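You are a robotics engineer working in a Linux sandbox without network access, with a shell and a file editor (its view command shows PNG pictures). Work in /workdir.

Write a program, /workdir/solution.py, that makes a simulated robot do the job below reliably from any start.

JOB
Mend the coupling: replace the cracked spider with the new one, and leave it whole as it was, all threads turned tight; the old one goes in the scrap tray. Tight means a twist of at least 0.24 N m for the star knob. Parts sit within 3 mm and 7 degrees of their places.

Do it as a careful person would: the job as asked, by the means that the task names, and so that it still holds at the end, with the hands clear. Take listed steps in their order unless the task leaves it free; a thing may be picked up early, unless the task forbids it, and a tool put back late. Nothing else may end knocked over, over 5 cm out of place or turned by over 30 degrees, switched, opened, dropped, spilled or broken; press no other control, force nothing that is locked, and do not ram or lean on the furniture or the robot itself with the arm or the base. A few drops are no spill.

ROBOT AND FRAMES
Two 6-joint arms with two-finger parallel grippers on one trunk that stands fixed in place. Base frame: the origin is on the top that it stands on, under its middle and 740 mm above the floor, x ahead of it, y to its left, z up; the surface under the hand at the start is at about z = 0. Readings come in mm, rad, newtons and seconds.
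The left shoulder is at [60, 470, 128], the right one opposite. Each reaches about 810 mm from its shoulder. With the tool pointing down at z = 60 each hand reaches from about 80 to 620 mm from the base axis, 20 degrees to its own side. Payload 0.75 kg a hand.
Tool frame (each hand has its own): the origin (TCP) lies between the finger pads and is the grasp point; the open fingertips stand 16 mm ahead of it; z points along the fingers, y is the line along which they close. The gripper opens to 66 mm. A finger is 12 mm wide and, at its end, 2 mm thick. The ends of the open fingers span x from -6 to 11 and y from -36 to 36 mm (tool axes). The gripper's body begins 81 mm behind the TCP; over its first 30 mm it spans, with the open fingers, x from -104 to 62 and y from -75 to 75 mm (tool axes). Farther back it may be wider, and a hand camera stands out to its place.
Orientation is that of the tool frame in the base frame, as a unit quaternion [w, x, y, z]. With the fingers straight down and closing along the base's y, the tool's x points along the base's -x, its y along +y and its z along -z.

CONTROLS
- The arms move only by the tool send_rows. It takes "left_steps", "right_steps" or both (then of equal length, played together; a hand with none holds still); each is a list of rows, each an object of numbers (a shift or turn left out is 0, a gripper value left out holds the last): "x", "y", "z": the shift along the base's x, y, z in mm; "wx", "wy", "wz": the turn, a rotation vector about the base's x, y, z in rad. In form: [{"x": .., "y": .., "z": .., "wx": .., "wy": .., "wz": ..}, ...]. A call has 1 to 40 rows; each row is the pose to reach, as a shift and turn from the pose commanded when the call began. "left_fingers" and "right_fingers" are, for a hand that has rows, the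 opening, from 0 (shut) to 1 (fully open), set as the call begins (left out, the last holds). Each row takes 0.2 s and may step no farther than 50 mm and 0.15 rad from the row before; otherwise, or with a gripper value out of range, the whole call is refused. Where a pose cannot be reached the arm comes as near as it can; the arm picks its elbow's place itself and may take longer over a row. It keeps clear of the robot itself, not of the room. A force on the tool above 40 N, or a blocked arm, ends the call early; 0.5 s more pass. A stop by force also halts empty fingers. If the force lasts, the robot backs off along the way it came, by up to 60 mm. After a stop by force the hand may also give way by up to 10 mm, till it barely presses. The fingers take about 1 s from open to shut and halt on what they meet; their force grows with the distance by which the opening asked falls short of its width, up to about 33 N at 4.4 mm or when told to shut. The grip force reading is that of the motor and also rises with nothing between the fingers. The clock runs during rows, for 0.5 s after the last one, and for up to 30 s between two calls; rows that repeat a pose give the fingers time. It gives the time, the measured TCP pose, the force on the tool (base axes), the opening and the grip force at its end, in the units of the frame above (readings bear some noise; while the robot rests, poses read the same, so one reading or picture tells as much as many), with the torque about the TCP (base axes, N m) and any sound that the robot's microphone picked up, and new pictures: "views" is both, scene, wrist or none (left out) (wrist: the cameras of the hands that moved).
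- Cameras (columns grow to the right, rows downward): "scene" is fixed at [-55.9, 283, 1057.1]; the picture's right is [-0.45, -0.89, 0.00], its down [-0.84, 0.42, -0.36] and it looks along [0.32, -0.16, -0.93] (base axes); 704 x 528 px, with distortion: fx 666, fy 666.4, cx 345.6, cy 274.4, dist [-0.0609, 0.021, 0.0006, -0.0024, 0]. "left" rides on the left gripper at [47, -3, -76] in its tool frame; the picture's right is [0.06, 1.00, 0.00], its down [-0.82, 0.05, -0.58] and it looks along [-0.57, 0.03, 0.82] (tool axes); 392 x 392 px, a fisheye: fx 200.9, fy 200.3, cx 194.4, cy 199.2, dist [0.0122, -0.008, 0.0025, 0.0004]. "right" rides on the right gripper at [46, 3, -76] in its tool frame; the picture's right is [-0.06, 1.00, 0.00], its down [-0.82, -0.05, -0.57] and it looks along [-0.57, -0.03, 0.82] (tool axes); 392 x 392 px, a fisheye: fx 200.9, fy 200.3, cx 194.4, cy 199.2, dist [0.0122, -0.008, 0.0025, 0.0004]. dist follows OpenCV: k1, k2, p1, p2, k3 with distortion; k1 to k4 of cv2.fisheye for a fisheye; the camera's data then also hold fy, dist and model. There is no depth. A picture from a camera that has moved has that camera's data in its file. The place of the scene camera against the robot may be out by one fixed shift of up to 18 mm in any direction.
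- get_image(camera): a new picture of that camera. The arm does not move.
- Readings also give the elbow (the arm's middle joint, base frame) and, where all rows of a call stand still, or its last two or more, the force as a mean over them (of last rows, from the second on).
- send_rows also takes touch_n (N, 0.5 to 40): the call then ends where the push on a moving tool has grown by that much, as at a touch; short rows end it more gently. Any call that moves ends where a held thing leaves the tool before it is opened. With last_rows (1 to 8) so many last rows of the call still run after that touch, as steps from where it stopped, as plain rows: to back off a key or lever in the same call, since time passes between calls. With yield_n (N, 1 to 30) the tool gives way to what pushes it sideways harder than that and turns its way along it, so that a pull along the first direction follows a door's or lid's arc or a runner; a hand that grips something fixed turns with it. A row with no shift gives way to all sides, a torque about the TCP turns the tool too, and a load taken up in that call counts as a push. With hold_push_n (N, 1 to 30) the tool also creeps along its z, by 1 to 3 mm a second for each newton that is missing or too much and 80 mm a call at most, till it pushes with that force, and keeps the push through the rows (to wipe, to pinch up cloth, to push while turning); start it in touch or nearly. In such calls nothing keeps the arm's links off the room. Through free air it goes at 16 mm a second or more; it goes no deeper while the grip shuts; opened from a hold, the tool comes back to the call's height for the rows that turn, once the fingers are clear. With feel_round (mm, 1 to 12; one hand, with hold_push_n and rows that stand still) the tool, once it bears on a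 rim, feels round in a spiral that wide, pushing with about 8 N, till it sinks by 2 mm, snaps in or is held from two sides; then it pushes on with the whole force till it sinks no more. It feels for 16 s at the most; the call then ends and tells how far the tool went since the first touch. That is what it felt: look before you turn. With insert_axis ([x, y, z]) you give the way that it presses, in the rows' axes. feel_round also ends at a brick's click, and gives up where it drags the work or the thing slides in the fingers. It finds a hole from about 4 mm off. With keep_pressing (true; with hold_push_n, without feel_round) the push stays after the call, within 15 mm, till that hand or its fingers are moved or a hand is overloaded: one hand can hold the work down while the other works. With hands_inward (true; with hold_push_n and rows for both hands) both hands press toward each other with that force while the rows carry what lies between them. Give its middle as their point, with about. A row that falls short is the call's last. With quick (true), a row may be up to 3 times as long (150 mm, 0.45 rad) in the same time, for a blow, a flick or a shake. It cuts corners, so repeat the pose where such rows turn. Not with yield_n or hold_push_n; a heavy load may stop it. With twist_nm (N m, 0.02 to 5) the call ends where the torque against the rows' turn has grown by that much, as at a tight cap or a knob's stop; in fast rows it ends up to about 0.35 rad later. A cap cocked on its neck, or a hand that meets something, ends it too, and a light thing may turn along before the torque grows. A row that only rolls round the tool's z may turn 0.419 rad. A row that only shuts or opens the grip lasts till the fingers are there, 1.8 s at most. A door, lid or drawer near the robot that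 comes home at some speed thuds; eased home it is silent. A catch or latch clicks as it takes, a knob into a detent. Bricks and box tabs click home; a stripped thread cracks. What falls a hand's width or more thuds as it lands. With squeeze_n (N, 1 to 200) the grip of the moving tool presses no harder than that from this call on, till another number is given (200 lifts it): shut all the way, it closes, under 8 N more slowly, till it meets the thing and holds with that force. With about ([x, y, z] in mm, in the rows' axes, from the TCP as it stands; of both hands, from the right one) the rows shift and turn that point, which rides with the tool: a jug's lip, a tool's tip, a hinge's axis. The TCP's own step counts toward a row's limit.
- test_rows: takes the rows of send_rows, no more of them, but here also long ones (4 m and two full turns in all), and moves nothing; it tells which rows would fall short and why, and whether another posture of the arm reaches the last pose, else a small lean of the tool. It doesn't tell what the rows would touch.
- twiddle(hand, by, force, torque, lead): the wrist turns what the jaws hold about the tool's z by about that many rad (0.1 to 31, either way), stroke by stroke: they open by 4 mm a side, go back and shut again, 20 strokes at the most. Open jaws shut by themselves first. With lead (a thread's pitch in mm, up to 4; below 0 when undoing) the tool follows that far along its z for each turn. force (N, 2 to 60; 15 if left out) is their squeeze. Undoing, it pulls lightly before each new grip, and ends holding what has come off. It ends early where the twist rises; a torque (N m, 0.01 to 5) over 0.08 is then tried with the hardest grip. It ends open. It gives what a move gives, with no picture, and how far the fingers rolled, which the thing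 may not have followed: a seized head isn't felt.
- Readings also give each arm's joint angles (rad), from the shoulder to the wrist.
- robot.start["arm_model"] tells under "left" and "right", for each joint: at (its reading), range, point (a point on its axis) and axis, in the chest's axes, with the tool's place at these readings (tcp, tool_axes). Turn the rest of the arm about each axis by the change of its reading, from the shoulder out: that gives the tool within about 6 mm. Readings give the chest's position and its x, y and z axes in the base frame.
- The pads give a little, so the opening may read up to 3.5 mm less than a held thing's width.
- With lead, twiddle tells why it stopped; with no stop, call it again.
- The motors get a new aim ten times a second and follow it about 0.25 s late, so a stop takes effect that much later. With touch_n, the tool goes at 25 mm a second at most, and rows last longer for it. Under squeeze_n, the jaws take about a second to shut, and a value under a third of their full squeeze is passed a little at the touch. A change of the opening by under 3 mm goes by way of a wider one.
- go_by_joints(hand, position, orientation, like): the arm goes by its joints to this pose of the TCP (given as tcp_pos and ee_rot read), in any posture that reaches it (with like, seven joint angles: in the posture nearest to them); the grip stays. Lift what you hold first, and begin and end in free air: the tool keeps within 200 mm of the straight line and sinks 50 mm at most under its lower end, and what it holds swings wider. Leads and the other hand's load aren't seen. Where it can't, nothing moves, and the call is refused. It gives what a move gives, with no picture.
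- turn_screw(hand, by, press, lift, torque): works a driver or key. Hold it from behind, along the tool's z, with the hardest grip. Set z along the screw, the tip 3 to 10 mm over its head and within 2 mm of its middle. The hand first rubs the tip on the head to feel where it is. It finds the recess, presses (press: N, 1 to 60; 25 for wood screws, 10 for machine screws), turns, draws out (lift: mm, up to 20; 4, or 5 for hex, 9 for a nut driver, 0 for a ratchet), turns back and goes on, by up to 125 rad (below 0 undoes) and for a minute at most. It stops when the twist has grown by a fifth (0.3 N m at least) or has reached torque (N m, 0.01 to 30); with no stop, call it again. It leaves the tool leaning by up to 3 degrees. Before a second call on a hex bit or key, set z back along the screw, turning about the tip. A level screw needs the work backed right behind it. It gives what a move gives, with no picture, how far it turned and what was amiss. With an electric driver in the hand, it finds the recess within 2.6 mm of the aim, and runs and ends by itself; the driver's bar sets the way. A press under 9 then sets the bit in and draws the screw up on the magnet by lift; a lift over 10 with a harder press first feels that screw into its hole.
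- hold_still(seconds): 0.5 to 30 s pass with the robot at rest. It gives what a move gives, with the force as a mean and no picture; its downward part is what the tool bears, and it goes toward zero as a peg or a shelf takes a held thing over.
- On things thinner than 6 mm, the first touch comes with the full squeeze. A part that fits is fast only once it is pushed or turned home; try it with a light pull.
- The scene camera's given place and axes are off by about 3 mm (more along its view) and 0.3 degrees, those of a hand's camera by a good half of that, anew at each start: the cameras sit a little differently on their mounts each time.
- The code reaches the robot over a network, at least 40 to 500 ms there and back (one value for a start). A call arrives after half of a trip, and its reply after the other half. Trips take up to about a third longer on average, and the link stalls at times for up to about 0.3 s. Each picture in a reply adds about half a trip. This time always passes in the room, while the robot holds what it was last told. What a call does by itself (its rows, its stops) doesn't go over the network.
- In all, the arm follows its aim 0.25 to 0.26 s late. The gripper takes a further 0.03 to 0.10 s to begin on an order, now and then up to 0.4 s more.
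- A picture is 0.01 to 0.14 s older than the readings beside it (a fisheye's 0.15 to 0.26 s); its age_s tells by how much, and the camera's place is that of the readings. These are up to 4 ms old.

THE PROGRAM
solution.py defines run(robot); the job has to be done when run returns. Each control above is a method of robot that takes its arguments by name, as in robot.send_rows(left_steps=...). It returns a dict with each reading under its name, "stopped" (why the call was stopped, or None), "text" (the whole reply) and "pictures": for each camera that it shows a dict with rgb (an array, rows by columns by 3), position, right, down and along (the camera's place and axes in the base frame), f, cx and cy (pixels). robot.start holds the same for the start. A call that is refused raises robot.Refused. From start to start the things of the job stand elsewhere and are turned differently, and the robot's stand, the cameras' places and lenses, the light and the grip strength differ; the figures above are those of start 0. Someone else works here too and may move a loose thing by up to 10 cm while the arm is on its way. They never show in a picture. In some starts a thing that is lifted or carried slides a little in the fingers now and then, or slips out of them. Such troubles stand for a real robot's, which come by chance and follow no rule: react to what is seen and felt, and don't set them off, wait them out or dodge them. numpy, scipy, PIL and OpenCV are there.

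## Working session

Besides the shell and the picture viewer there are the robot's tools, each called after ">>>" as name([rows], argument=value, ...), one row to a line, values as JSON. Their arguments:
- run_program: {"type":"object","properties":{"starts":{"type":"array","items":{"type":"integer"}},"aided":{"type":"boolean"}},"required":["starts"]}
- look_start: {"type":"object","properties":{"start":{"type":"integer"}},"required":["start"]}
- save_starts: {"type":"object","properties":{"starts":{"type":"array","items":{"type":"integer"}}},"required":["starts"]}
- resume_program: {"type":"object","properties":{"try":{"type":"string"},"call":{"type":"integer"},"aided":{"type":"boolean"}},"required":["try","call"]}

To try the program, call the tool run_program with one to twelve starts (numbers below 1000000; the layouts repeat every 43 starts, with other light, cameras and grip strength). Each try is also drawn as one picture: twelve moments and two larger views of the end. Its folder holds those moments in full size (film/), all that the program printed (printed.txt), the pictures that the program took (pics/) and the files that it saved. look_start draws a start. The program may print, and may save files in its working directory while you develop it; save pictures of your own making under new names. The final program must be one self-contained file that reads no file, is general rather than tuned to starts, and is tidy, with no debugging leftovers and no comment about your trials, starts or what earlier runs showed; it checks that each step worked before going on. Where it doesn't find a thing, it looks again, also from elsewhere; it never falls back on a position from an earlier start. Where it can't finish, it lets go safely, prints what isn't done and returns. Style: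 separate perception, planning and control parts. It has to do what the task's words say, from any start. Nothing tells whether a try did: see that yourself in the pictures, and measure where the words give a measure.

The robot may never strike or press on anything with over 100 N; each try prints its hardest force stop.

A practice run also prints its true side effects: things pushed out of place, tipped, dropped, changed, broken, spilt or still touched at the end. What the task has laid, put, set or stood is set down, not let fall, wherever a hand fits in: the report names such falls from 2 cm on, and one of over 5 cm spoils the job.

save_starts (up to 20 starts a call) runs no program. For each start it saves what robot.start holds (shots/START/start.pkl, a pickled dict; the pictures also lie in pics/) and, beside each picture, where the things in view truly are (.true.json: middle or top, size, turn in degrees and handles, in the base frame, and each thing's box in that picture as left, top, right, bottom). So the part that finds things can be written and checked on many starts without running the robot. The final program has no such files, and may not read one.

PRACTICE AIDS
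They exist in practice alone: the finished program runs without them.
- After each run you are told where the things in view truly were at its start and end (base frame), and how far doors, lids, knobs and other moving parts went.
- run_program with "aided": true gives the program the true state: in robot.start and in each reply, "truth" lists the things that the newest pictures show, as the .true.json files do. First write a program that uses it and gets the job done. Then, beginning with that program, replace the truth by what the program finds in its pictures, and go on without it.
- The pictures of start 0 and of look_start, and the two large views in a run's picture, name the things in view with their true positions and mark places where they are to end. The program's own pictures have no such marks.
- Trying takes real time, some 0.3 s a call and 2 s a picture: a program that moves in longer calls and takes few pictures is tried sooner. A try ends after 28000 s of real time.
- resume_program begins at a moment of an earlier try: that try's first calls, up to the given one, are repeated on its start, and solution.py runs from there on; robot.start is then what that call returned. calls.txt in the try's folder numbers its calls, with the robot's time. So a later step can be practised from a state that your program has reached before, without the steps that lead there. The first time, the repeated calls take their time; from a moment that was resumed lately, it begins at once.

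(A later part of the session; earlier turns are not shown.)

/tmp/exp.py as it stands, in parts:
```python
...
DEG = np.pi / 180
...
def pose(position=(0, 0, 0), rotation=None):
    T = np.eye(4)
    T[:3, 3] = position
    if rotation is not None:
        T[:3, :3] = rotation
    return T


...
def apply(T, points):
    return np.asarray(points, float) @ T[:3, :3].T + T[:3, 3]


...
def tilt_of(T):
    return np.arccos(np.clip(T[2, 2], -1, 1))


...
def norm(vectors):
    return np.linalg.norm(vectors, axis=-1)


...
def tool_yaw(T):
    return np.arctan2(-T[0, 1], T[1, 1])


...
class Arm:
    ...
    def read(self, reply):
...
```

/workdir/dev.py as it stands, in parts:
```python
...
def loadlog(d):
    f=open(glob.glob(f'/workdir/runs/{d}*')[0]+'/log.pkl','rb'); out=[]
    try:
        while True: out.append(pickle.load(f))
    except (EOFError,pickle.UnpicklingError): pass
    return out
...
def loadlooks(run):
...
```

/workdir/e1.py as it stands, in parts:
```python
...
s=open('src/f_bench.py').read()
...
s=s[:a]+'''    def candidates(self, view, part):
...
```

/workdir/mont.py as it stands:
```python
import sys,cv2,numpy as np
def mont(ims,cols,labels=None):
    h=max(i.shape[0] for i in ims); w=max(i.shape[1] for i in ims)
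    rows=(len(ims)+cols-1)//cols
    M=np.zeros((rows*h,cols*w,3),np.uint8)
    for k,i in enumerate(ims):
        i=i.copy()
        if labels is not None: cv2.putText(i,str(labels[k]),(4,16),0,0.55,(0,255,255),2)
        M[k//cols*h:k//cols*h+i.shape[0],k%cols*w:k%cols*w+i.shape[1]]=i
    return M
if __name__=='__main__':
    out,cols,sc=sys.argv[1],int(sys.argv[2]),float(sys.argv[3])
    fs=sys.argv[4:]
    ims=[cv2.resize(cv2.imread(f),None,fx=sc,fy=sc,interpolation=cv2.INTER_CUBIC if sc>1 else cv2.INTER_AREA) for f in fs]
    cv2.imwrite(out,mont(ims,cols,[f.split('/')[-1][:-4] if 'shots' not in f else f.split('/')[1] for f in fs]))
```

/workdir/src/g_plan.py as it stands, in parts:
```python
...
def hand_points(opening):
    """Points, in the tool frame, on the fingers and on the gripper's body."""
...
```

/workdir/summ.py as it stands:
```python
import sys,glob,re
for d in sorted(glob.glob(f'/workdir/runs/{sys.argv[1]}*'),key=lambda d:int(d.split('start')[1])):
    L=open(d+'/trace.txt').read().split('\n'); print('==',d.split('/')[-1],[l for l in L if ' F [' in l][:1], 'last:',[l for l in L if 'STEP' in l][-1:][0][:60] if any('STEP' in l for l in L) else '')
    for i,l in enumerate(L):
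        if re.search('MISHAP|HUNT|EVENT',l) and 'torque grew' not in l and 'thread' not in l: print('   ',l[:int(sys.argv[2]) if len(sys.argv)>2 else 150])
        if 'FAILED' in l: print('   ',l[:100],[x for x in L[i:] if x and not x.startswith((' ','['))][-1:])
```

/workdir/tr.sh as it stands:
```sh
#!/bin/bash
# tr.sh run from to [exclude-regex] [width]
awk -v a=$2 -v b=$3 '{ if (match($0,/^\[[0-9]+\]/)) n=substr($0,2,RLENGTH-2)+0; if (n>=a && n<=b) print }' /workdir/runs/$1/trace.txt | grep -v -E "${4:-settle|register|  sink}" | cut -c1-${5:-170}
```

```bash
cd /workdir && python3 summ.py 020 110 | cut -c1-130 | awk '{k=$0; sub(/\[[0-9]+\]/,"",k); if(k!=p) print; p=k}'
```

```text
== 020_start0 ['[22] F [254.01  51.12   0.  ] -89.49'] last: [471] STEP move the hands clear 888.5 950.0
    [77] EVENT DROP left star knob [170.03 155.82 101.03]
    [78] EVENT send_rows 169.7 [159.5, 161.7, 118.8] [228.2, -442.8, 288.9] heard: thud
    [80] MISHAP injected drop
    [82] HUNT left star knob
    [194] EVENT DROP upper hub [129.09 163.38  59.68]
    [197] MISHAP injected drop
    [199] HUNT upper hub
    [256] EVENT DROP cracked spider [119.26 -69.47  21.22]
    [259] MISHAP injected drop
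    [261] HUNT cracked spider
== 020_start2 ['[22] F [249.33 -54.07   0.  ] -90.36'] last: [226] STEP take off the upper hub 536.0 556.0
    [77] EVENT DROP left star knob [229.56  36.72 162.25]
    [78] EVENT send_rows 167.7 [226.7, 50.3, 177.6] [228.8, -439.0, 291.5] heard: thud
    [80] MISHAP injected drop
    [82] HUNT left star knob
    [150] EVENT DROP right star knob [ 254.76 -125.76  172.53]
    [151] EVENT send_rows 342.8 [226.3, 444.3, 284.7] [255.5, -125.3, 194.6] heard: thud
    [153] MISHAP injected drop
    [155] HUNT right star knob
    [201] EVENT DROP bridge [264.95 -61.51 165.54]
    [202] EVENT send_rows 487.1 [225.9, 445.1, 284.7] [274.9, -67.0, 182.2] heard: thud
    [204] MISHAP injected drop
    [206] HUNT bridge
    [241] EVENT DROP upper hub [299.16 -78.96 105.48]
    [244] MISHAP injected drop
    [246] HUNT upper hub
    [271] MISHAP the right arm was stopped: right hand out of reach, approached as far as the arm can
    [273] HUNT upper hub
    [275] MISHAP the right arm was stopped: right hand out of reach, approached as far as the arm can
    [277] HUNT upper hub
    [279] MISHAP the right arm was stopped: right hand out of reach, approached as far as the arm can
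    [281] HUNT upper hub
    [283] MISHAP the right arm was stopped: right hand out of reach, approached as far as the arm can
    [285] HUNT upper hub
    [287] MISHAP the right arm was stopped: right hand out of reach, approached as far as the arm can
    [289] HUNT upper hub
    [291] MISHAP the right arm was stopped: right hand out of reach, approached as far as the arm can
    [293] HUNT upper hub
    [295] MISHAP the right arm was stopped: right hand out of reach, approached as far as the arm can
    [295] FAILED the right arm was stopped: right hand out of reach, approached as far as the arm can []
    [298] MISHAP the right arm was stopped: right hand out of reach, approached as far as the arm can
== 020_start4 ['[22] F [296.86  99.     0.  ] -90.31'] last: [393] STEP screw the right star knob tight 786.1 509.8
    [287] EVENT DROP upper hub [206.71 272.51  22.42]
    [290] MISHAP injected drop
    [292] HUNT upper hub
    [406] EVENT DROP right star knob [305.45 120.62 171.12]
    [409] MISHAP injected drop
    [411] HUNT right star knob
    [425] FAILED neither hand can get at the right star knob []
== 020_start5 ['[22] F [294.49  98.48   0.  ] -90.33'] last: [606] STEP move the hands clear 1300.4 686.9
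    [167] MISHAP the place for the bridge is not free
    [170] EVENT DROP bridge [ 51.76 196.96  64.53]
    [173] MISHAP injected drop
    [175] HUNT bridge
    [217] MISHAP the place for the upper hub is not free
    [220] EVENT DROP upper hub [202.29 284.17  64.1 ]
    [223] MISHAP injected drop
    [225] HUNT upper hub
    [434] EVENT DROP left star knob [146.29 211.39  21.43]
    [437] MISHAP injected drop
    [439] HUNT left star knob
    [602] EVENT send_rows 1291.8 [294.9, 20.0, 163.4] [231.4, -435.3, 287.6] the left tool went since the first to
== 020_start7 ['[22] F [294.42 -46.93   0.  ] -89.85'] last: [304] STEP fit the bridge 184.3 630.5
    [153] EVENT DROP bridge [318.57 -74.66 158.05]
    [156] MISHAP injected drop
    [158] HUNT bridge
    [198] EVENT DROP upper hub [ 430.76 -119.78   60.93]
    [201] MISHAP injected drop
    [203] HUNT upper hub
    [212] HUNT bridge
    [304] FAILED neither hand can get at the bridge []
== 020_start8 ['[22] F [249.68  47.44   0.  ] -90.75'] last: [490] STEP screw the left star knob tight 957.5 773.4
    [67] EVENT DROP left star knob [250.85 119.94 170.57]
    [68] EVENT send_rows 146.2 [245.0, 126.1, 191.4] [228.9, -440.8, 289.9] heard: thud, thud
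    [70] MISHAP injected drop
    [72] HUNT left star knob
    [152] EVENT DROP bridge [238.8   56.45 159.07]
    [155] MISHAP injected drop
    [157] HUNT bridge
    [178] EVENT send_rows 389.1 [206.1, 80.1, 136.0] [230.2, -435.7, 289.0] stopped in row 6 (left hand): the held
    [178] MISHAP the left arm was stopped: stopped in row 6 (left hand): the held thing left the tool; the command
    [180] HUNT upper hub
    [381] MISHAP the fingers came down on something at the upper hub
    [514] HUNT left star knob
    [523] MISHAP the left arm was stopped: left hand out of reach, approached as far as the arm can
    [551] FAILED the left arm was stopped: left hand out of reach, approached as far as the arm can []
== 020_start10 ['[22] F [238.2  -46.83   0.  ] -89.5'] last: [203] STEP take off the upper hub 223.3 530.5
    [73] EVENT DROP left star knob [190.63 138.24  79.7 ]
    [76] MISHAP injected drop
    [78] HUNT left star knob
    [143] EVENT DROP right star knob [ 187.54 -137.76  136.84]
    [144] EVENT send_rows 362.0 [243.3, 434.0, 286.5] [187.9, -134.8, 154.3] heard: thud
    [146] MISHAP injected drop
    [148] HUNT right star knob
    [220] EVENT DROP upper hub [236.43 -43.75 104.6 ]
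    [223] MISHAP injected drop
    [225] HUNT upper hub
    [248] EVENT send_rows 669.5 [244.7, 435.7, 287.5] [542.4, -685.8, 126.1] stopped in row 15 (right hand): the f
    [248] MISHAP the right arm was stopped: stopped in row 15 (right hand): the force on the tool passed its limit
    [250] HUNT upper hub
    [252] EVENT send_rows 676.7 [244.7, 435.6, 287.6] [555.6, -640.3, 132.2] stopped in row 9 (right hand): the fo
    [252] MISHAP the right arm was stopped: stopped in row 9 (right hand): the force on the tool passed its limit 
    [254] HUNT upper hub
    [312] MISHAP the right arm was stopped: right hand out of reach, approached as far as the arm can
    [315] HUNT upper hub
    [398] EVENT send_rows 1227.3 [244.5, 434.8, 285.4] [545.8, -660.4, 126.1] stopped in row 14 (right hand): the 
    [398] MISHAP the right arm was stopped: stopped in row 14 (right hand): the force on the tool passed its limit
    [400] HUNT upper hub
    [413] EVENT send_rows 1263.0 [244.0, 434.8, 285.2] [545.7, -671.1, 115.6] stopped in row 14 (right hand): the 
    [413] MISHAP the right arm was stopped: stopped in row 14 (right hand): the force on the tool passed its limit
    [415] HUNT upper hub
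    [578] MISHAP the left arm was stopped: left hand out of reach, approached as far as the arm can
    [580] HUNT upper hub
    [581] MISHAP the left arm was stopped: left hand out of reach, approached as far as the arm can
    [581] FAILED the left arm was stopped: left hand out of reach, approached as far as the arm can []
    [584] MISHAP the left arm was stopped: left hand out of reach, approached as far as the arm can
== 020_start12 ['[22] F [250.13  50.81   0.  ] -89.8'] last: [460] STEP move the hands clear 838.0 897.1
    [181] EVENT DROP upper hub [180.8  159.68  58.43]
    [184] MISHAP injected drop
    [186] HUNT upper hub
== 020_start14 ['[22] F [297.26 -45.06   0.  ] -89.64'] last: [440] STEP screw the left star knob tight 647.0 854.5
    [144] EVENT DROP right star knob [ 233.75 -141.05  117.11]
    [145] EVENT send_rows 311.8 [233.0, 430.8, 285.4] [234.2, -155.2, 133.5] heard: thud
    [147] MISHAP injected drop
    [149] HUNT right star knob
    [173] EVENT DROP bridge [296.1  -46.77 166.43]
    [176] MISHAP injected drop
    [178] HUNT bridge
    [215] EVENT DROP upper hub [ 223.4  -178.13   58.76]
    [218] MISHAP injected drop
    [220] HUNT upper hub
    [279] EVENT DROP new spider [263.34 178.36  78.01]
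    [282] MISHAP injected drop
    [284] HUNT new spider
    [460] EVENT DROP left star knob [282.38  42.39 165.11]
    [461] EVENT send_rows 899.8 [283.3, 31.6, 189.0] [228.1, -446.9, 286.5] heard: thud
    [463] MISHAP injected drop
    [465] HUNT left star knob
    [466] FAILED neither hand can get at the left star knob []
== 020_start17 ['[22] F [294.26  45.23   0.  ] -90.8'] last: [537] STEP move the hands clear 1038.6 1129.4
    [70] EVENT DROP left star knob [167.95 174.01  63.24]
    [73] MISHAP injected drop
    [75] HUNT left star knob
    [183] EVENT DROP upper hub [254.75 232.32  47.87]
    [186] MISHAP injected drop
    [188] HUNT upper hub
    [310] EVENT send_rows 669.2 [273.6, 224.5, 74.6] [234.2, -429.8, 289.8] heard: thud | stopped in row 36 (left 
    [310] MISHAP the left arm was stopped: stopped in row 36 (left hand): the held thing left the tool; the comman
    [312] HUNT upper hub
    [378] EVENT send_rows 813.8 [364.4, 64.3, 116.3] [234.1, -429.8, 289.9] stopped in row 8 (left hand): the held
    [378] MISHAP the left arm was stopped: stopped in row 8 (left hand): the held thing left the tool; the command
    [380] HUNT bridge
    [386] HUNT scrap tray
    [455] HUNT left star knob
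    [533] EVENT send_rows 1119.9 [227.4, 440.3, 285.4] [292.8, -23.6, 172.9] the right tool went since the first t
== 020_start19 ['[22] F [298.61  -5.79   0.  ] -90.4'] last: [842] STEP screw the right star knob tight 1720.6 953.8
    [130] EVENT DROP right star knob [300.02 -78.4  172.84]
    [131] EVENT send_rows 280.9 [230.2, 446.2, 281.6] [288.4, -78.5, 194.8] heard: thud
    [132] EVENT send_rows 281.9 [230.2, 446.2, 281.6] [288.3, -78.5, 194.9] heard: thud
    [133] MISHAP injected drop
    [135] HUNT right star knob
    [267] EVENT DROP upper hub [394.93 -71.66  34.53]
    [270] MISHAP injected drop
    [272] HUNT upper hub
    [285] HUNT right star knob
    [402] EVENT DROP bridge [ 232.73 -124.66   84.14]
    [405] MISHAP injected drop
    [407] HUNT bridge
    [415] HUNT scrap tray
    [467] EVENT DROP left star knob [268.75  95.21 150.31]
    [468] EVENT send_rows 980.1 [270.2, 87.0, 177.2] [228.9, -427.3, 288.2] heard: thud
    [470] MISHAP injected drop
    [472] HUNT left star knob
    [524] MISHAP the place for the left star knob is not free
    [543] HUNT left star knob
    [738] MISHAP the place for the left star knob is not free
    [753] HUNT left star knob
    [772] MISHAP the left star knob is not where it was
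    [775] HUNT left star knob
    [842] FAILED neither hand can get at the right star knob []
== 020_start22 ['[22] F [245.    52.54   0.  ] -89.43'] last: [390] STEP screw the left star knob tight 814.6 635.7
    [72] EVENT DROP left star knob [243.95 134.33 165.59]
    [73] EVENT send_rows 156.4 [241.4, 138.1, 188.2] [228.3, -439.0, 289.4] heard: thud
    [75] MISHAP injected drop
    [77] HUNT left star knob
    [248] MISHAP the cracked spider is not where it was
    [250] HUNT cracked spider
    [393] MISHAP the left arm was stopped: left hand out of reach, approached as far as the arm can
    [411] FAILED neither hand can get at the left star knob []
```

```bash
cd /workdir && ./tr.sh 020_start2 241 275 "settle|register|  sink|match" 190; echo; ./tr.sh 020_start10 220 256 "settle|register|  sink|match" 190
```

```text
[241]    TRUTH upper hub (295.0, -74.0, 140.0) -102.0 1 [103.0, 177.0]
[241] EVENT DROP upper hub [299.16 -78.96 105.48]
[242]    TRUTH upper hub (362.0, -44.0, 29.0) -53.0 131 [-23.0, 81.0]
[244] MISHAP injected drop
[246] HUNT upper hub
[247] route [317.51 -85.91 145.85] [239.26  19.45 144.02] 19 180.94 0.0
[250] route [239.71  19.02 143.46] [ 355.57 -149.42  109.02] 24 164.88 0.0
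[252] route [ 356.37 -148.16  101.6 ] [ 442.35 -118.68  109.02] 10 109.02 0.0
[254] identify upper hub 3 [-56, -18, -1] [(23, 0.77), (18, 0.34)]
[254] route [ 440.94 -118.67  110.06] [305.99 -70.3  230.  ] 33 230.0 0.0
[256] route [308.07 -70.26 218.3 ] [199.57  29.02 109.02] 11 218.3 0.0
[258] route [202.25  29.07 114.35] [ 351.98 -158.36  109.02] 25 133.93 0.0
[260] route [ 351.58 -157.66  101.99] [467.8  -79.67 109.02] 14 109.02 0.0
[262] identify upper hub 3 [-59, -14, -20] [(6, 0.46), (17, 0.35)]
[262] route [466.17 -79.01 109.78] [ 306.62 -103.06  230.  ] 21 233.09 0.0
[264] route [ 308.01 -101.04  222.23] [ 123.6  -125.19  144.02] 12 222.23 0.0
[266] route [ 124.56 -124.29  141.91] [152.59  34.27 109.02] 13 141.91 0.0
[268] identify upper hub 2 [0, 0, 0] []
[268] route [153.61  32.84 109.62] [337.19 -91.26 230.  ] 14 230.0 0.0
[270] route [337.94 -91.03 221.76] [-174.55    0.96  109.02] 45 233.12 0.0
[271] MISHAP the right arm was stopped: right hand out of reach, approached as far as the arm can
[273] HUNT upper hub
[274] route [-99.31 -56.32 239.12] [ 230. -440.  290.] 29 290.0 0.0
[275] MISHAP the right arm was stopped: right hand out of reach, approached as far as the arm can

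[220]    TRUTH upper hub (244.0, -48.0, 142.0) -90.0 0 [105.0, 180.0]
[220] EVENT DROP upper hub [236.43 -43.75 104.6 ]
[221]    TRUTH upper hub (243.0, -25.0, 120.0) -97.0 34 [74.0, 166.0]
[223]    TRUTH upper hub (242.0, -8.0, 112.0) -85.0 46 [67.0, 157.0]
[223]    TRUTH cracked spider (245.0, -50.0, 83.0) -89.0 0 [75.0, 91.0]
[223] MISHAP injected drop
[225] HUNT upper hub
[226] route [230.83 -49.46 139.55] [ 230. -440.  290.] 22 290.0 0.0
[228] route [227.59 439.01 288.59] [302.44 432.59 109.02] 26 288.59 0.0
[230] route [303.49 432.41 112.02] [ 30.59 226.46 109.02] 59 112.02 0.0
[233] identify upper hub 2 [0, 0, 0] []
[233] route [ 31.98 229.56 107.29] [224.38 140.46 109.02] 29 109.02 0.0
[235] route [221.87 143.42 108.73] [176.36 -58.87 144.02] 22 144.02 0.0
[237] identify upper hub 2 [-65, -27, -22] [(10, 0.5), (10, 0.23)]
[237] route [180.32 -57.39 146.5 ] [230. 440. 290.] 28 290.0 0.0
[238] route [ 229.75 -439.7   286.13] [216.6  -35.63 230.  ] 25 286.13 0.0
[240] route [218.52 -37.45 230.2 ] [ -60.35 -280.34  109.02] 21 230.2 0.0
[242] route [ -59.41 -279.64  110.9 ] [ 143.48 -261.47  109.02] 49 110.9 0.0
[245] identify upper hub 2 [0, 0, 0] []
[245] route [ 142.16 -263.09  108.43] [ 510.47 -542.66  109.02] 33 109.02 0.0
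[246]    TRUTH leaflet (589.0, -810.0, 133.0) -90.0 0 [0.0, 265.0]
[247] route [ 509.54 -541.76  110.4 ] [ 582.25 -662.88  109.02] 16 110.4 0.0
[248] EVENT send_rows 669.5 [244.7, 435.7, 287.5] [542.4, -685.8, 126.1] stopped in row 15 (right hand): the force on the tool passed its limit at 41 N (the readings are from after the stop)
[248]    TRUTH leaflet (609.0, -814.0, 137.0) -91.0 3 [0.0, 274.0]
[248] MISHAP the right arm was stopped: stopped in row 15 (right hand): the force on the tool passed its limit at 41 N (the readings are from after the stop); the commanded pose is now the m
[249]    TRUTH leaflet (605.0, -814.0, 134.0) -91.0 1 [0.0, 268.0]
[250]    TRUTH leaflet (607.0, -814.0, 135.0) -91.0 1 [0.0, 270.0]
[250] HUNT upper hub
[251] route [ 543.13 -678.08  128.49] [ 598.98 -451.09  109.02] 29 128.49 0.0
[252] EVENT send_rows 676.7 [244.7, 435.6, 287.6] [555.6, -640.3, 132.2] stopped in row 9 (right hand): the force on the tool passed its limit at 40 N (the readings are from after the stop);
[252]    TRUTH leaflet (615.0, -816.0, 146.0) -93.0 9 [0.0, 291.0]
[252] MISHAP the right arm was stopped: stopped in row 9 (right hand): the force on the tool passed its limit at 40 N (the readings are from after the stop); the commanded pose is now the me
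[253]    TRUTH leaflet (613.0, -814.0, 146.0) -93.0 9 [0.0, 293.0]
[254]    TRUTH leaflet (614.0, -813.0, 146.0) -92.0 9 [0.0, 293.0]
[254] HUNT upper hub
[255]    TRUTH leaflet (616.0, -812.0, 146.0) -92.0 9 [0.0, 293.0]
[255] route [ 557.14 -635.32  136.79] [ 552.29 -543.84  109.02] 8 136.79 0.0
[256]    TRUTH leaflet (591.0, -807.0, 133.0) -92.0 0 [0.0, 265.0]
```

```bash
cd /workdir && ./tr.sh 020_start8 490 526 "settle|register|  sink|match" 150 | head -50; echo; ./tr.sh 020_start22 390 412 "settle|register|  sink|match" 150 | head -30
```

```text
[490] seated bridge [-0.76 -0.11  0.01]
[490] STEP screw the left star knob tight 957.5 773.4
[490] fetch left star knob [inf, inf, 10.49, inf]
[490] hold left -14.75 28.0 -0.47
[490] route [248.14  46.2  191.08] [413.93  99.64  64.39] 13 219.89 0.0
[499] at grip [ 1.73 -0.12 -0.71] [-0.39  0.08  0.22]
[501] at grip [-0.12 -0.19 -0.4 ] [-0.21  0.16 -0.53]
[502] clasp left star knob 34.4 [-2.3  3.   4.3]
[503]    TRUTH star knob (409.0, 100.0, 28.0) 79.0 179 [17.0, 39.0]
[503] lifted left star knob [-1.66 -0.17 -2.34] [ 0.9 -0.3 -6.9]
[504]    TRUTH star knob (409.0, 100.0, 29.0) 79.0 179 [18.0, 39.0]
[504] grip left star knob 74 78 0.81 [-4.58  0.36  1.58] [25.71  0.33] 29.41 34.4
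[504] spot left star knob 180 1.65 [ 90. 154.] 88.0 25.58
[504] route [413.94  97.04  36.61] [ 87.24 157.95  65.42] 18 211.21 0.0
[505]    TRUTH star knob (85.0, 155.0, 57.0) 31.0 179 [46.0, 68.0]
[506] grip left star knob 80 81 0.83 [-4.6   0.37  1.56] [25.72  0.33] 29.44 34.4
[507]    TRUTH star knob (82.0, 157.0, 18.0) 30.0 179 [7.0, 29.0]
[508]    TRUTH star knob (83.0, 159.0, 15.0) 30.0 179 [4.0, 26.0]
[509]    TRUTH star knob (83.0, 157.0, 13.0) 30.0 179 [2.0, 24.0]
[510]    TRUTH star knob (83.0, 156.0, 11.0) 30.0 179 [0.0, 22.0]
[511]    TRUTH star knob (83.0, 155.0, 11.0) 30.0 179 [0.0, 22.0]
[512]    TRUTH star knob (84.0, 155.0, 11.0) 31.0 179 [0.0, 22.0]
[513]    TRUTH star knob (84.0, 155.0, 11.0) 31.0 180 [0.0, 21.0]
[514] HUNT left star knob
[516] route [ 84.11 156.68 112.62] [146.67 140.95  56.66] 24 112.62 0.0
[518] route [148.15 138.61  59.92] [ 81.67 218.56  56.66] 20 59.92 0.0
[520] route [ 82.41 218.56  54.34] [ 30.97 130.94  56.66] 20 56.66 0.0
[522] identify left star knob 3 [-41, -31, -21, 97] [(56, 0.75), (57, 0.81), (51, 0.68)]
[522] lies left star knob [ 88.91 153.95   2.47] 179.61 60.4
[522] fetch left star knob [1.93, inf, 0.08, 1.4]
[522] hold left -179.6 42.0 0.67
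[522] route [ 32.14 133.03  55.65] [ 82.22 153.91  61.05] 34 314.62 9.87
[523] MISHAP the left arm was stopped: left hand out of reach, approached as far as the arm can
[526] fetch left star knob [1.93, inf, 0.08, 1.4]
[526] hold left -179.6 42.0 0.67
[526] route [ 61.02 141.58 282.66] [ 82.22 153.91  61.05] 15 290.78 9.44

[390] seated bridge [-0.29 -0.24  0.71]
[390] STEP screw the left star knob tight 814.6 635.7
[390] fetch left star knob [5.09, 8.26, 5.09, 8.26]
[390] hold left 51.89 20.0 0.34
[390] route [244.9   51.17 194.51] [15.84 65.38 68.8 ] 31 217.07 0.0
[393] MISHAP the left arm was stopped: left hand out of reach, approached as far as the arm can
[396] fetch left star knob [10.89, inf, 10.89, inf]
[396] hold left -130.95 35.0 -0.57
[396] route [ 8.31 61.88 60.38] [11.49 62.74 67.38] 28 331.14 0.0
[401] MISHAP the left arm was stopped: left hand out of reach, approached as far as the arm can
[404] fetch left star knob [5.28, inf, 5.28, inf]
[404] hold left -132.68 42.0 -0.67
[404] route [  9.01  63.62 102.29] [12.33 64.08 68.07] 3 198.96 0.0
[408] MISHAP the left arm was stopped: left hand out of reach, approached as far as the arm can
[411] fetch left star knob [inf, inf, inf, inf]
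[411] FAILED neither hand can get at the left star knob
```

```bash
cd /workdir && cat > t31.py <<'EOF'
from dev import *
np.set_printoptions(precision=2,suppress=True,linewidth=160)
L=loadlog('020_start8'); s=L[0]
m=s['arm_model']['left']
for k in m: print(k,np.array(m[k]).round(2).tolist())
for run,calls in(('020_start8',[523,527]),('020_start22',[393,401,408]),('020_start2',[271,275]),('020_start10',[312,578])):
    L=loadlog(run)
    for c in calls:
        n,k,r=L[c]
        side='left' if 'left_steps' in k else 'right'
        print(run,c,n,len(k.get(side+'_steps',[])),r[side+'_tcp_pos'],r[side+'_joint angles'],[(a,b) for a,b in r.items() if 'reach' in a or 'short' in a])
EOF
python3 t31.py
```

```text
at [0.86, 0.06, 0.0, 1.23, 0.0, 1.87, 0.86]
range [[-3.05, 3.05], [-1.82, 1.22], [0.0, 0.0], [0.03, 3.11], [-3.05, 3.05], [-1.83, 2.2], [-3.05, 3.05]]
point [[60.0, 470.0, -48.0], [60.0, 470.0, 0.0], [60.0, 470.0, 0.0], [110.1, 411.4, 296.0], [234.9, 265.4, 351.8], [297.3, 192.4, 379.8], [296.2, 193.5, 275.0]]
axis [[0.0, 0.0, -1.0], [0.76, 0.65, 0.0], [0.0, 0.0, 0.0], [0.76, 0.65, 0.0], [-0.62, 0.73, -0.28], [0.76, 0.65, -0.0], [0.01, -0.01, 1.0]]Traceback (most recent call last):
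  File "/workdir/t31.py", line 5, in <module>
    for k in m: print(k,np.array(m[k]).round(2).tolist())
                        ~~~~~~~~~~~~~~~~~~~~^^^
numpy._core._exceptions._UFuncOutputCastingError: Cannot cast ufunc 'multiply' output from dtype('float64') to dtype('bool') with casting rule 'same_kind'
```

View /workdir/runs/020_start10/film.png

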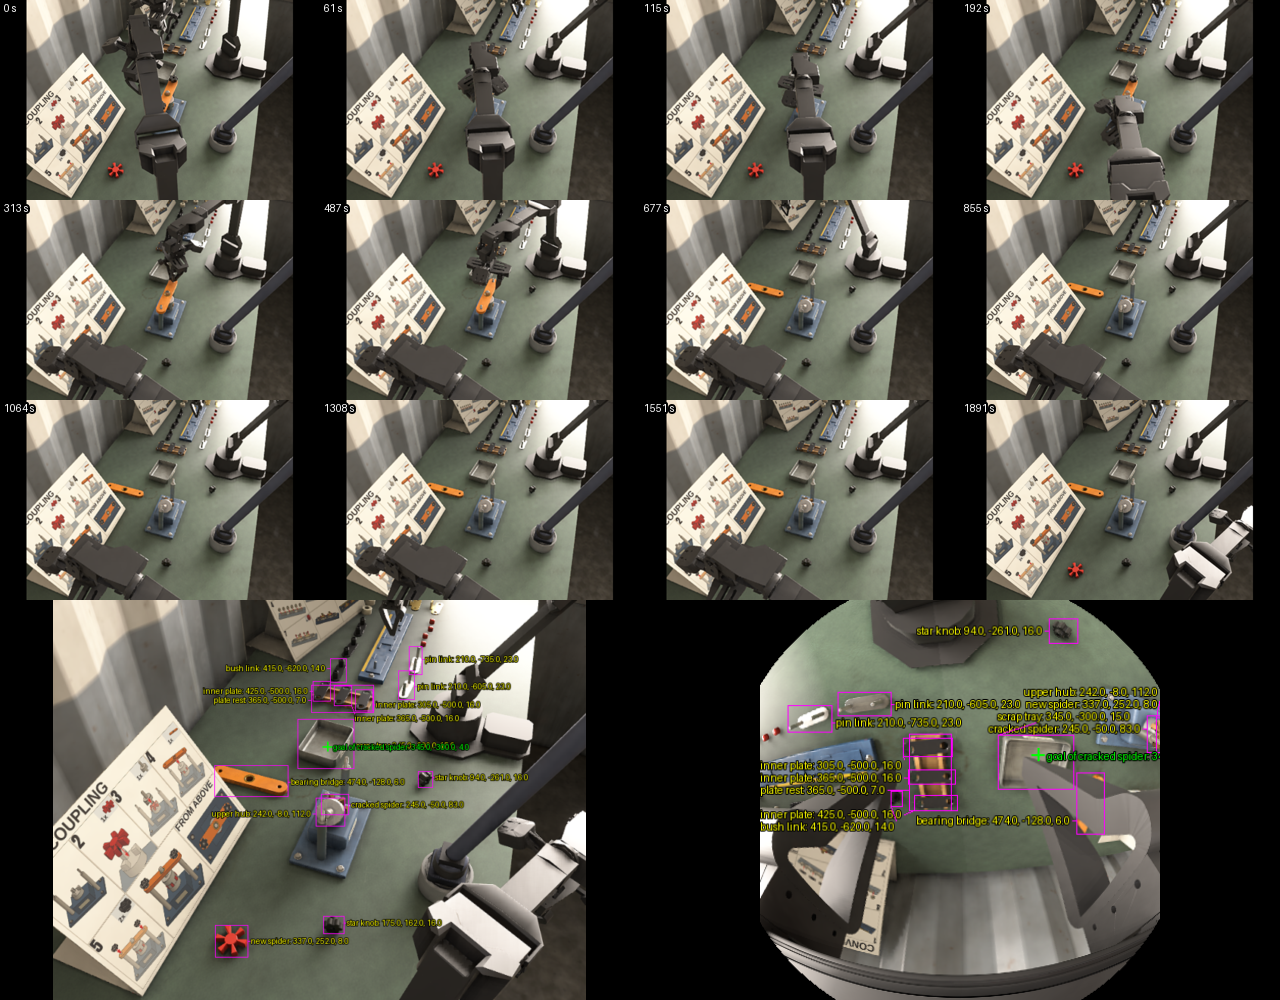

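```bash
cd /workdir && sed -i 's/^for k in m: .*//' t31.py && python3 t31.py | cut -c1-330
```

```text
020_start8 523 send_rows 40 [61.2, 144.7, 281.7] [1.604, 0.197, 0.0, 1.206, -0.075, 2.192, -0.154] [('left hand out of reach, approached as far as the arm can', 'row 26 (row 26: joint 5 at its end (1 is at the shoulder); short by 3.0 mm and 0.052 rad)')]
020_start8 527 send_rows 20 [60.5, 142.4, 280.4] [1.607, 0.204, 0.0, 1.201, -0.079, 2.192, -0.164] [('left hand out of reach, approached as far as the arm can', 'row 1 (row 1: joint 5 at its end (1 is at the shoulder); short by 5.0 mm and 0.0 rad)')]
020_start22 393 send_rows 7 [12.3, 57.8, 63.5] [1.56, 0.155, 0.0, 2.007, 0.405, 0.719, 2.215] [('left hand out of reach, approached as far as the arm can', "row 4 (row 4: the arm would meet the robot's body; short by 7.0 mm and 0.017 rad)")]
020_start22 401 send_rows 7 [13.0, 57.0, 67.5] [1.468, 0.113, 0.0, 2.159, 0.925, 0.588, -1.487] [('left hand out of reach, approached as far as the arm can', "row 4 (row 4: the arm would meet the robot's body; short by 7.0 mm and 0.017 rad)")]
020_start22 408 send_rows 7 [16.9, 56.4, 67.1] [1.422, 0.115, 0.0, 2.229, 1.239, 0.579, -1.794] [('left hand out of reach, approached as far as the arm can', "row 4 (row 4: the arm would meet the robot's body; short by 8.0 mm and 0.017 rad)")]
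020_start2 271 send_rows 40 [-101.1, -59.8, 241.0] [1.939, 0.29, 0.0, 1.138, 0.012, 1.709, 1.258] [('right hand out of reach, approached as far as the arm can', "row 36 (row 36: the arm would meet the robot's body; short by 5.0 mm and 0.052 rad)")]
020_start2 275 send_rows 30 [-87.6, -69.5, 235.0] [1.918, 0.248, 0.0, 1.22, 0.014, 1.688, 1.208] [('right hand out of reach, approached as far as the arm can', "row 3 (row 3: the arm would meet the robot's body; short by 25.0 mm and 0.0 rad)")]
020_start10 312 send_rows 40 [-34.6, -130.1, 130.7] [1.869, 0.012, 0.0, 1.888, -0.051, 1.213, 0.279] [('right hand out of reach, approached as far as the arm can', "row 26 (row 26: the arm would meet the robot's body; short by 4.0 mm and 0.035 rad)")]
020_start10 578 send_rows 40 [-171.6, 52.2, 98.2] [2.079, 0.44, 0.0, 1.389, -0.003, 1.281, 1.616] [('left hand out of reach, approached as far as the arm can', "row 7 (row 7: the arm would meet the robot's body; short by 8.0 mm and 0.052 rad)")]
```

```bash
cd /workdir && cat > t32.py <<'EOF'
import glob,re
for d in sorted(glob.glob('runs/0[12][0-9]_*')):
    try: L=open(d+'/trace.txt').read().split('\n')
    except: continue
    for i,l in enumerate(L):
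        if 'EVENT' in l and 'held thing left' in l and not d.startswith('runs/018'):
            g=[x for x in L[:i] if ' clasp ' in x][-1]; r=[x for x in L[:i] if ' route ' in x][-1]; F=[x for x in L if ' F [' in x][0]
            name=' '.join(g.split()[2:4]).split(' 3')[0].split(' 5')[0]
            t0=[x for x in L[:i] if 'TRUTH' in x and name.split()[-1] in x][-1:]
            t=[x for x in L[i:i+60] if 'TRUTH' in x and name.split()[-1] in x][:2]
            print(d[5:],F[5:26],g[:32],'|',re.sub(r'send_rows|stopped in|\(.*','',l)[:105]); print('      ',r[:80],[x[x.index('('):][:42] for x in t0+t])
EOF
python3 t32.py; grep -h "TRUTH bearing" runs/020_start7/trace.txt | tail -3
```

```text
014_start20 F [301.22  94.47   0. [306] clasp bridge 35.9 [-1.5 -1 | [309] EVENT  714.5  row 10 
       [308] route [ 75.89 195.89  39.81] [301.17  95.65 191.37] 16 191.37 0.0 ['(68.0, 194.0, 28.0) -89.0 0 [22.0, 35.0]', '(113.0, 178.0, 6.0) -98.0 0 [0.0, 12.0]', '(112.0, 178.0, 6.0) -98.0 0 [0.0, 12.0]']
016_start22 F [245.17  53.06   0. [318] clasp bridge 35.5 [-1.1 -3 | [320] EVENT  626.8 [31.9, 194.8, 43.2] [227.1, -439.8, 288.2]  row 1 
       [308] route [242.93  51.46 162.72] [ 34.53 197.05  65.09] 15 180.87 0.0 ['(39.0, 198.0, 6.0) -89.0 0 [0.0, 12.0]', '(39.0, 196.0, 28.0) -90.0 0 [22.0, 34.0]', '(39.0, 196.0, 29.0) -90.0 0 [22.0, 35.0]']
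017_start35 F [244.18 -46.9    0. [185] clasp upper hub 51.0 [1.2  | [188] EVENT  384.4 [243.9, 438.1, 284.8] [403.4, -164.9, 236.9] heard: thud |  row 17 
       [187] route [244.   -45.58 133.71] [ 496.28 -237.74   80.09] 18 233.72 0.0 ['(245.0, -49.0, 135.0) -90.0 0 [98.0, 172.0', '(337.0, -36.0, 22.0) 147.0 115 [-20.0, 64.']
019_start2 F [249.49 -53.64   0. [158] clasp bridge 35.5 [-0.3 -2 | [161] EVENT  342.4 [229.0, 448.2, 283.3] [347.9, -129.0, 135.2]  row 12 
       [160] route [249.62 -52.98 178.04] [ 454.51 -209.82   64.47] 16 184.93 0.0 ['(245.0, -50.0, 165.0) -90.0 0 [158.0, 171.', '(437.0, -106.0, 6.0) -103.0 0 [0.0, 12.0]']
019_start7 F [295.57 -44.37   0. [263] clasp upper hub 51.0 [-2.  | [266] EVENT  533.9 [234.5, 427.1, 288.9] [247.6, -179.8, 83.9]  row 8 
       [265] route [ 258.69 -236.84   57.95] [295.22 -44.7  148.41] 15 150.07 0.0 ['(256.0, -241.0, 59.0) 180.0 0 [21.0, 96.0]', '(255.0, -213.0, 37.0) 169.0 0 [0.0, 74.0]', '(256.0, -214.0, 38.0) 169.0 2 [-1.0, 76.0]']
020_start17 F [294.26  45.23   0. [307] clasp upper hub 50.8 [-0.4 | [310] EVENT  669.2 [273.6, 224.5, 74.6] [234.2, -429.8, 289.8] heard: thud |  row 36 
       [309] route [199.2  251.12  53.2 ] [280.33 223.86  77.01] 29 174.96 10.33 ['(176.0, 256.0, 47.0) 85.0 91 [12.0, 81.0]', '(219.0, 236.0, 37.0) -168.0 0 [0.0, 74.0]', '(219.0, 237.0, 37.0) -168.0 0 [0.0, 74.0]']
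020_start17 F [294.26  45.23   0. [375] clasp bridge 35.5 [ 4.2 -4 | [378] EVENT  813.8 [364.4, 64.3, 116.3] [234.1, -429.8, 289.9]  row 8 
       [377] route [424.77  84.15  32.17] [294.19  45.46 190.37] 12 190.37 0.0 ['(424.0, 89.0, 22.0) -89.0 1 [14.0, 29.0]', '(413.0, 86.0, 6.0) -89.0 0 [0.0, 12.0]', '(413.0, 85.0, 6.0) -89.0 0 [0.0, 12.0]']
020_start8 F [249.68  47.44   0. [175] clasp upper hub 51.0 [ 3.8 | [178] EVENT  389.1 [206.1, 80.1, 136.0] [230.2, -435.7, 289.0]  row 6 
       [177] route [250.02  47.26 133.41] [145.96 238.    81.04] 13 140.16 0.0 ['(245.0, 50.0, 134.0) -90.0 1 [96.0, 171.0]', '(143.0, 65.0, 26.0) 145.0 90 [-9.0, 61.0]']
[151]    TRUTH bearing bridge (296.0, -50.0, 162.0) -90.0 1 [154.0, 169.0]
[153]    TRUTH bearing bridge (319.0, -79.0, 163.0) -153.0 1 [155.0, 171.0]
[154]    TRUTH bearing bridge (323.0, -131.0, 50.0) 136.0 90 [-6.0, 106.0]
```

```bash
cd /workdir && cat > t31.py <<'EOF'
from dev import *
np.set_printoptions(precision=1,suppress=True,linewidth=160)
for run,calls in(('020_start22',[393,401,408]),('020_start2',[271,275]),('020_start10',[312,578,581])):
    L=loadlog(run)
    for c in calls:
        n,k,r=L[c]
        side='left' if 'left_steps' in k else 'right'
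        w,x,y,z=r[side+'_ee_rot']; T=pose(r[side+'_tcp_pos'],Rotation.from_quat([x,y,z,w]).as_matrix())
        P=apply(T,hand_points(r[side+'_width'])); d=norm(P[:,:2]); o=np.argsort(d)[:2]
        print(run,c,T[:3,3],round(tool_yaw(T)/DEG),round(180-tilt_of(T)/DEG),P[o].tolist().__repr__()[:0],P[o[0]],d[o[0]].round(),P[o[1]])
K=loadlooks('020_start10'); g=[x for x in K if x['ground'] is not None][2]['ground']
im=cv2.applyColorMap((g*255/300).astype(np.uint8),cv2.COLORMAP_JET)[::-1,::-1]
K=loadlooks('020_start22'); g=[x for x in K if x['ground'] is not None][2]['ground']
im2=cv2.applyColorMap((g*255/300).astype(np.uint8),cv2.COLORMAP_JET)[::-1,::-1]
cv2.imwrite('v/g.png',cv2.resize(np.hstack([im,im2]),None,fx=2,fy=2,interpolation=cv2.INTER_NEAREST))
EOF
python3 t31.py
```

```text
020_start22 393 [12.3 57.8 63.5] 53 23  [ 14.   23.8 161.5] 28.0 [ 28.9  12.5 160.9]
020_start22 401 [13.  57.  67.5] -129 38  [  9.8  17.4 194.6] 20.0 [ 24.4   5.7 194.1]
020_start22 408 [16.9 56.4 67.1] -127 45  [ 24.7  28.7 197.1] 38.0 [  9.8  40.  197.7]
020_start2 271 [-101.1  -59.8  241. ] 39 1  [ -7.7  -8.7 321. ] 12.0 [ -3.1 -13.6 390. ]
020_start2 275 [-87.6 -69.5 235. ] 41 1  [ -8.3  -0.1 314.2] 8.0 [  3.9 -14.3 314.4]
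020_start10 312 [ -34.6 -130.1  130.7] 92 3  [ -3.8 -28.4 217.2] 29.0 [ 14.9 -27.8 218. ]
020_start10 578 [-171.6   52.2   98.2] -26 2  [-65.5  32.4 247.5] 73.0 [-69.1  24.8 178.7]
020_start10 581 [-171.3   52.4   98.6] -26 2  [-65.1  32.8 247.9] 73.0 [-68.8  25.2 179.1]
```

View /workdir/v/g.png

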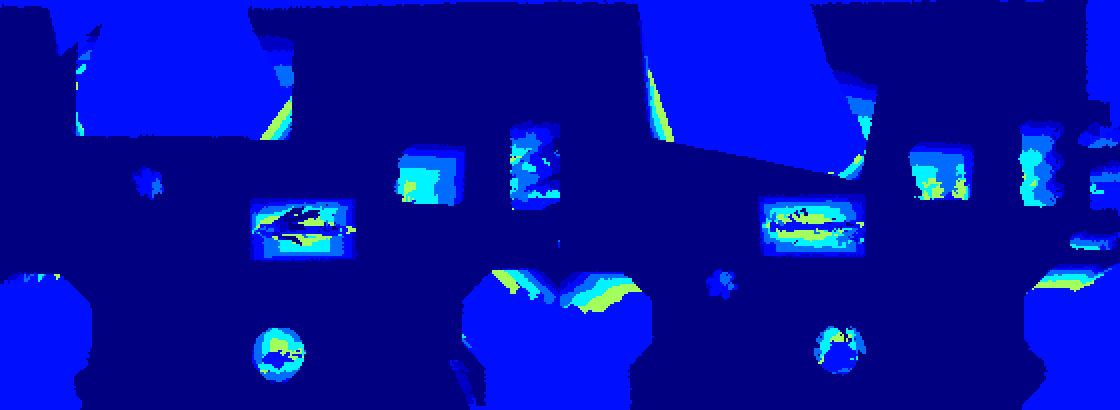

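```bash
cd /workdir && sed -n 1,200p dev.py | grep -n "^def " && cat > t33.py <<'EOF'
from dev import *
ims=[]
for run,calls in(('020_start10',[226,235,237,240]),('020_start2',[247,250,252,254]),('020_start7',[159,161,163,165])):
    K=loadlooks(run); L=loadlog(run)
    for c in calls:
        k=min(K,key=lambda k:abs(k['call']-c)); r=L[k['call']][2]
        ims.append(cv2.imdecode(r['pictures'][k['side']]['rgb'],1)[20:340,36:356,::-1] if not isinstance(r['pictures'][k['side']]['rgb'],np.ndarray) or r['pictures'][k['side']]['rgb'].ndim<3 else r['pictures'][k['side']]['rgb'][20:340,36:356,::-1])
cv2.imwrite('v/p.png',np.vstack([np.hstack(ims[i:i+4]) for i in range(0,12,4)]))
EOF
python3 t33.py
```

```text
5:def draw(view,bodies,sc=3,others=(),edges=True):
17:def loadpic(path):
19:def loadlog(d):
25:def TRACE(*a): print(*[round(x,2) if isinstance(x,float) else x for x in a])
27:def fat(r):
31:def loadlooks(run):
41:def scene_of(k):
46:def crop(im,v,point,size,sc=3):
```

View /workdir/v/p.png

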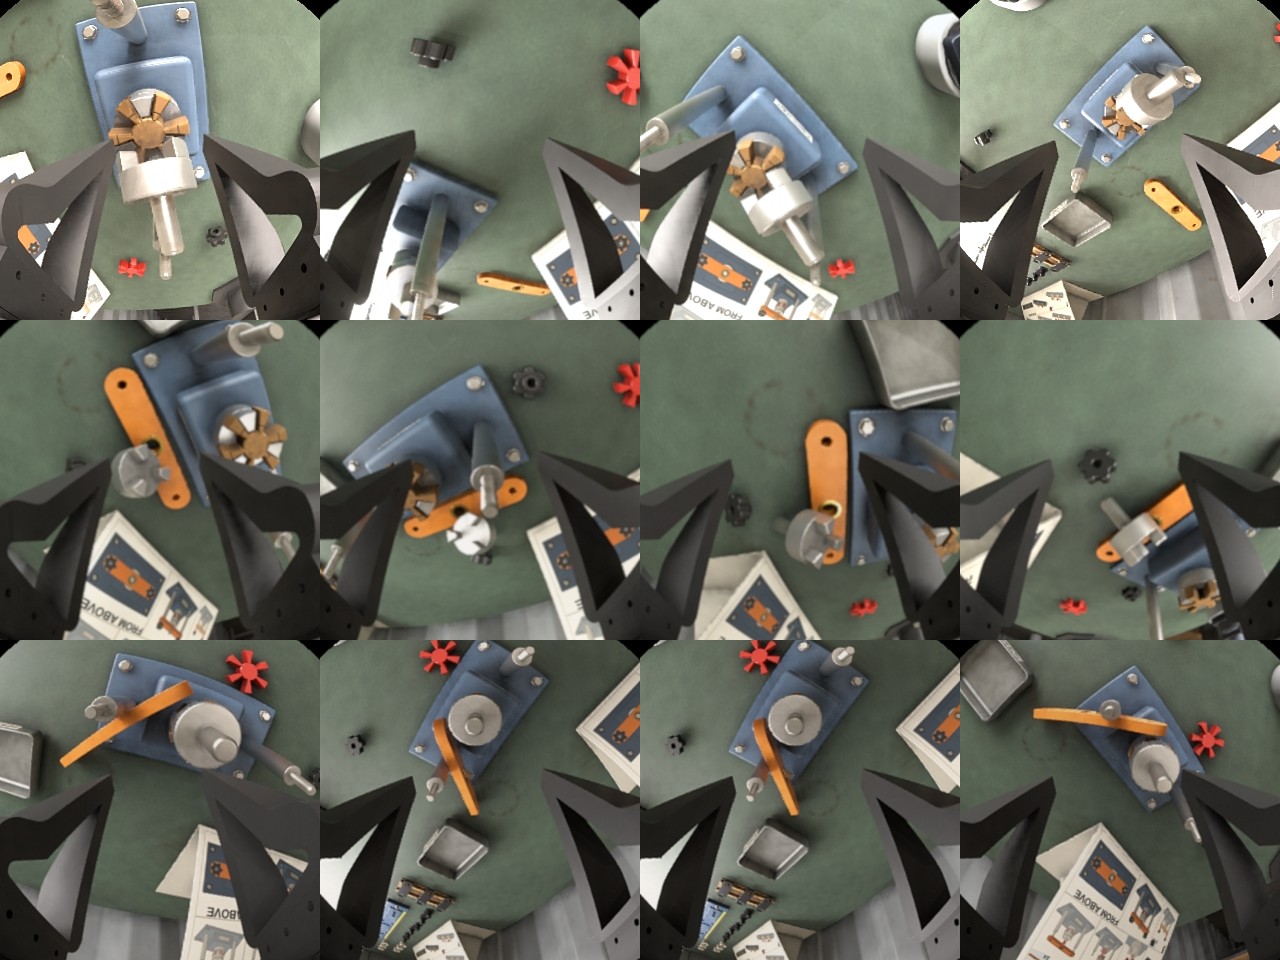

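```bash
cd /workdir && cat dev.py | sed -n 1,50p | cut -c1-220; cat t26.py | cut -c1-220
```

```text
import pickle,sys,glob,json,time,os
for _f in sorted(glob.glob('/workdir/src/*.py')): exec(compile(open(_f).read(),_f,'exec'))
np.set_printoptions(precision=2,suppress=True,linewidth=200)
from mont import mont
def draw(view,bodies,sc=3,others=(),edges=True):
    im=cv2.resize(view.rgb[...,::-1].astype(np.uint8),None,fx=sc,fy=sc,interpolation=cv2.INTER_CUBIC)
    m=cv2.resize(view.open.astype(np.uint8),None,fx=sc,fy=sc,interpolation=cv2.INTER_NEAREST)
    cs,_=cv2.findContours(m,cv2.RETR_LIST,cv2.CHAIN_APPROX_NONE); cv2.drawContours(im,cs,-1,(255,0,255),1)
    for b in bodies:
        o=outline_of(view,b,[x for x in list(bodies)+list(others) if x is not b])
        if len(o.points)==0: continue
        px,ac=o.in_picture(view,b.pose); off,w=find_edges(view,px,ac,o.steps,2)
        for p,f,ww in zip(px,off,w):
            c=(0,255,0) if ww>0.3 and abs(f)<1 else (0,0,255)
            q=np.rint((p+0.5)*sc-0.5).astype(int); im[max(q[1],0):q[1]+2,max(q[0],0):q[0]+2]=c
    return im
def loadpic(path):
    p=json.load(open(path[:-4]+'.json')); p['rgb']=cv2.imread(path)[...,::-1]; return p
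def loadlog(d):
    f=open(glob.glob(f'/workdir/runs/{d}*')[0]+'/log.pkl','rb'); out=[]
    try:
        while True: out.append(pickle.load(f))
    except (EOFError,pickle.UnpicklingError): pass
    return out
def TRACE(*a): print(*[round(x,2) if isinstance(x,float) else x for x in a])
KINDS={'left star knob':KNOB,'right star knob':KNOB,'bridge':BRIDGE,'upper hub':HUB,'cracked spider':OLD_SPIDER,'new spider':NEW_SPIDER,'scrap tray':TRAY}
def fat(r):
    for p in r['pictures'].values():
        if p['rgb'].ndim<3: p['rgb']=cv2.imdecode(p['rgb'],1)
    return r
def loadlooks(run):
    L=loadlog(run+'/..' if False else run) if False else None
    d='/workdir/runs/'+run; out=[]; L=[]
    for name,dst in (('log.pkl',L),('looks.pkl',out)):
        f=open(d+'/'+name,'rb')
        try:
            while True: dst.append(pickle.load(f))
        except (EOFError,pickle.UnpicklingError): pass
    for k in out: r=L[k['call']][2]; k['pic']=fat(r)['pictures'][k['side']]; k['truth']=r.get('truth'); k['run']=run
    return out
def scene_of(k):
    v=View(k['pic']); v.pose=k['view']; hide_hand(v,k['tool'],k['width'])
    b=Bench(); b.set_frame(k['fixture']); b.whole=False
    for p in b.parts: p.state,p.pose=k['parts'][p.name]
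    return v,b,{p.name:p for p in b.parts}
def crop(im,v,point,size,sc=3):
    x,y=(v.project(point)[0]*sc).astype(int); im=cv2.copyMakeBorder(im,size,size,size,size,cv2.BORDER_CONSTANT); return im[y+size//2:y+size//2+size,x+size//2:x+size//2+size]
from dev import *
import dev
TRACE=lambda *a:None
C=pickle.load(open('fallen.pkl','rb'))
cm=dev.colour_mask
def variant(mode):
    def f(view,material):
        if material==MAT or mode==0: return cm(view,material)
        red,blue,light=np.moveaxis(tones(cv2.GaussianBlur(view.rgb,(0,0),0.7)),-1,0)
        if mode==1: return ~cm(view,MAT)
        if mode==2: return cm(view,BLACK)|cm(view,STEEL)
    return f
for c in sorted(C,key=lambda c:('hub' in c['name'],c['tilt'])):
    kind=HUB if 'hub' in c['name'] else KNOB
    s=''
    for mode in (0,1,2):
        dev.colour_mask=variant(mode); s+=' | '
        for k in c['looks']:
            v,b,P=scene_of(k); L=likely_places(v,kind,count=8)
            L=[(sc,p) for sc,p in L if cast(v.eye,unit(p[:3,3]+UP*10-v.eye)[None],b.bodies([P[c['name']]]))[1][0]==MAT]
            r=[(i,sc,norm(p[:2,3]-c['centre'][:2])) for i,(sc,p) in enumerate(L) if norm(p[:2,3]-c['centre'][:2])<40]
            s+=f'{r[0][0]}:{r[0][1]*100:.0f} ' if r else '-    '
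    print(c['run'][9:],c['tilt'],s)
```

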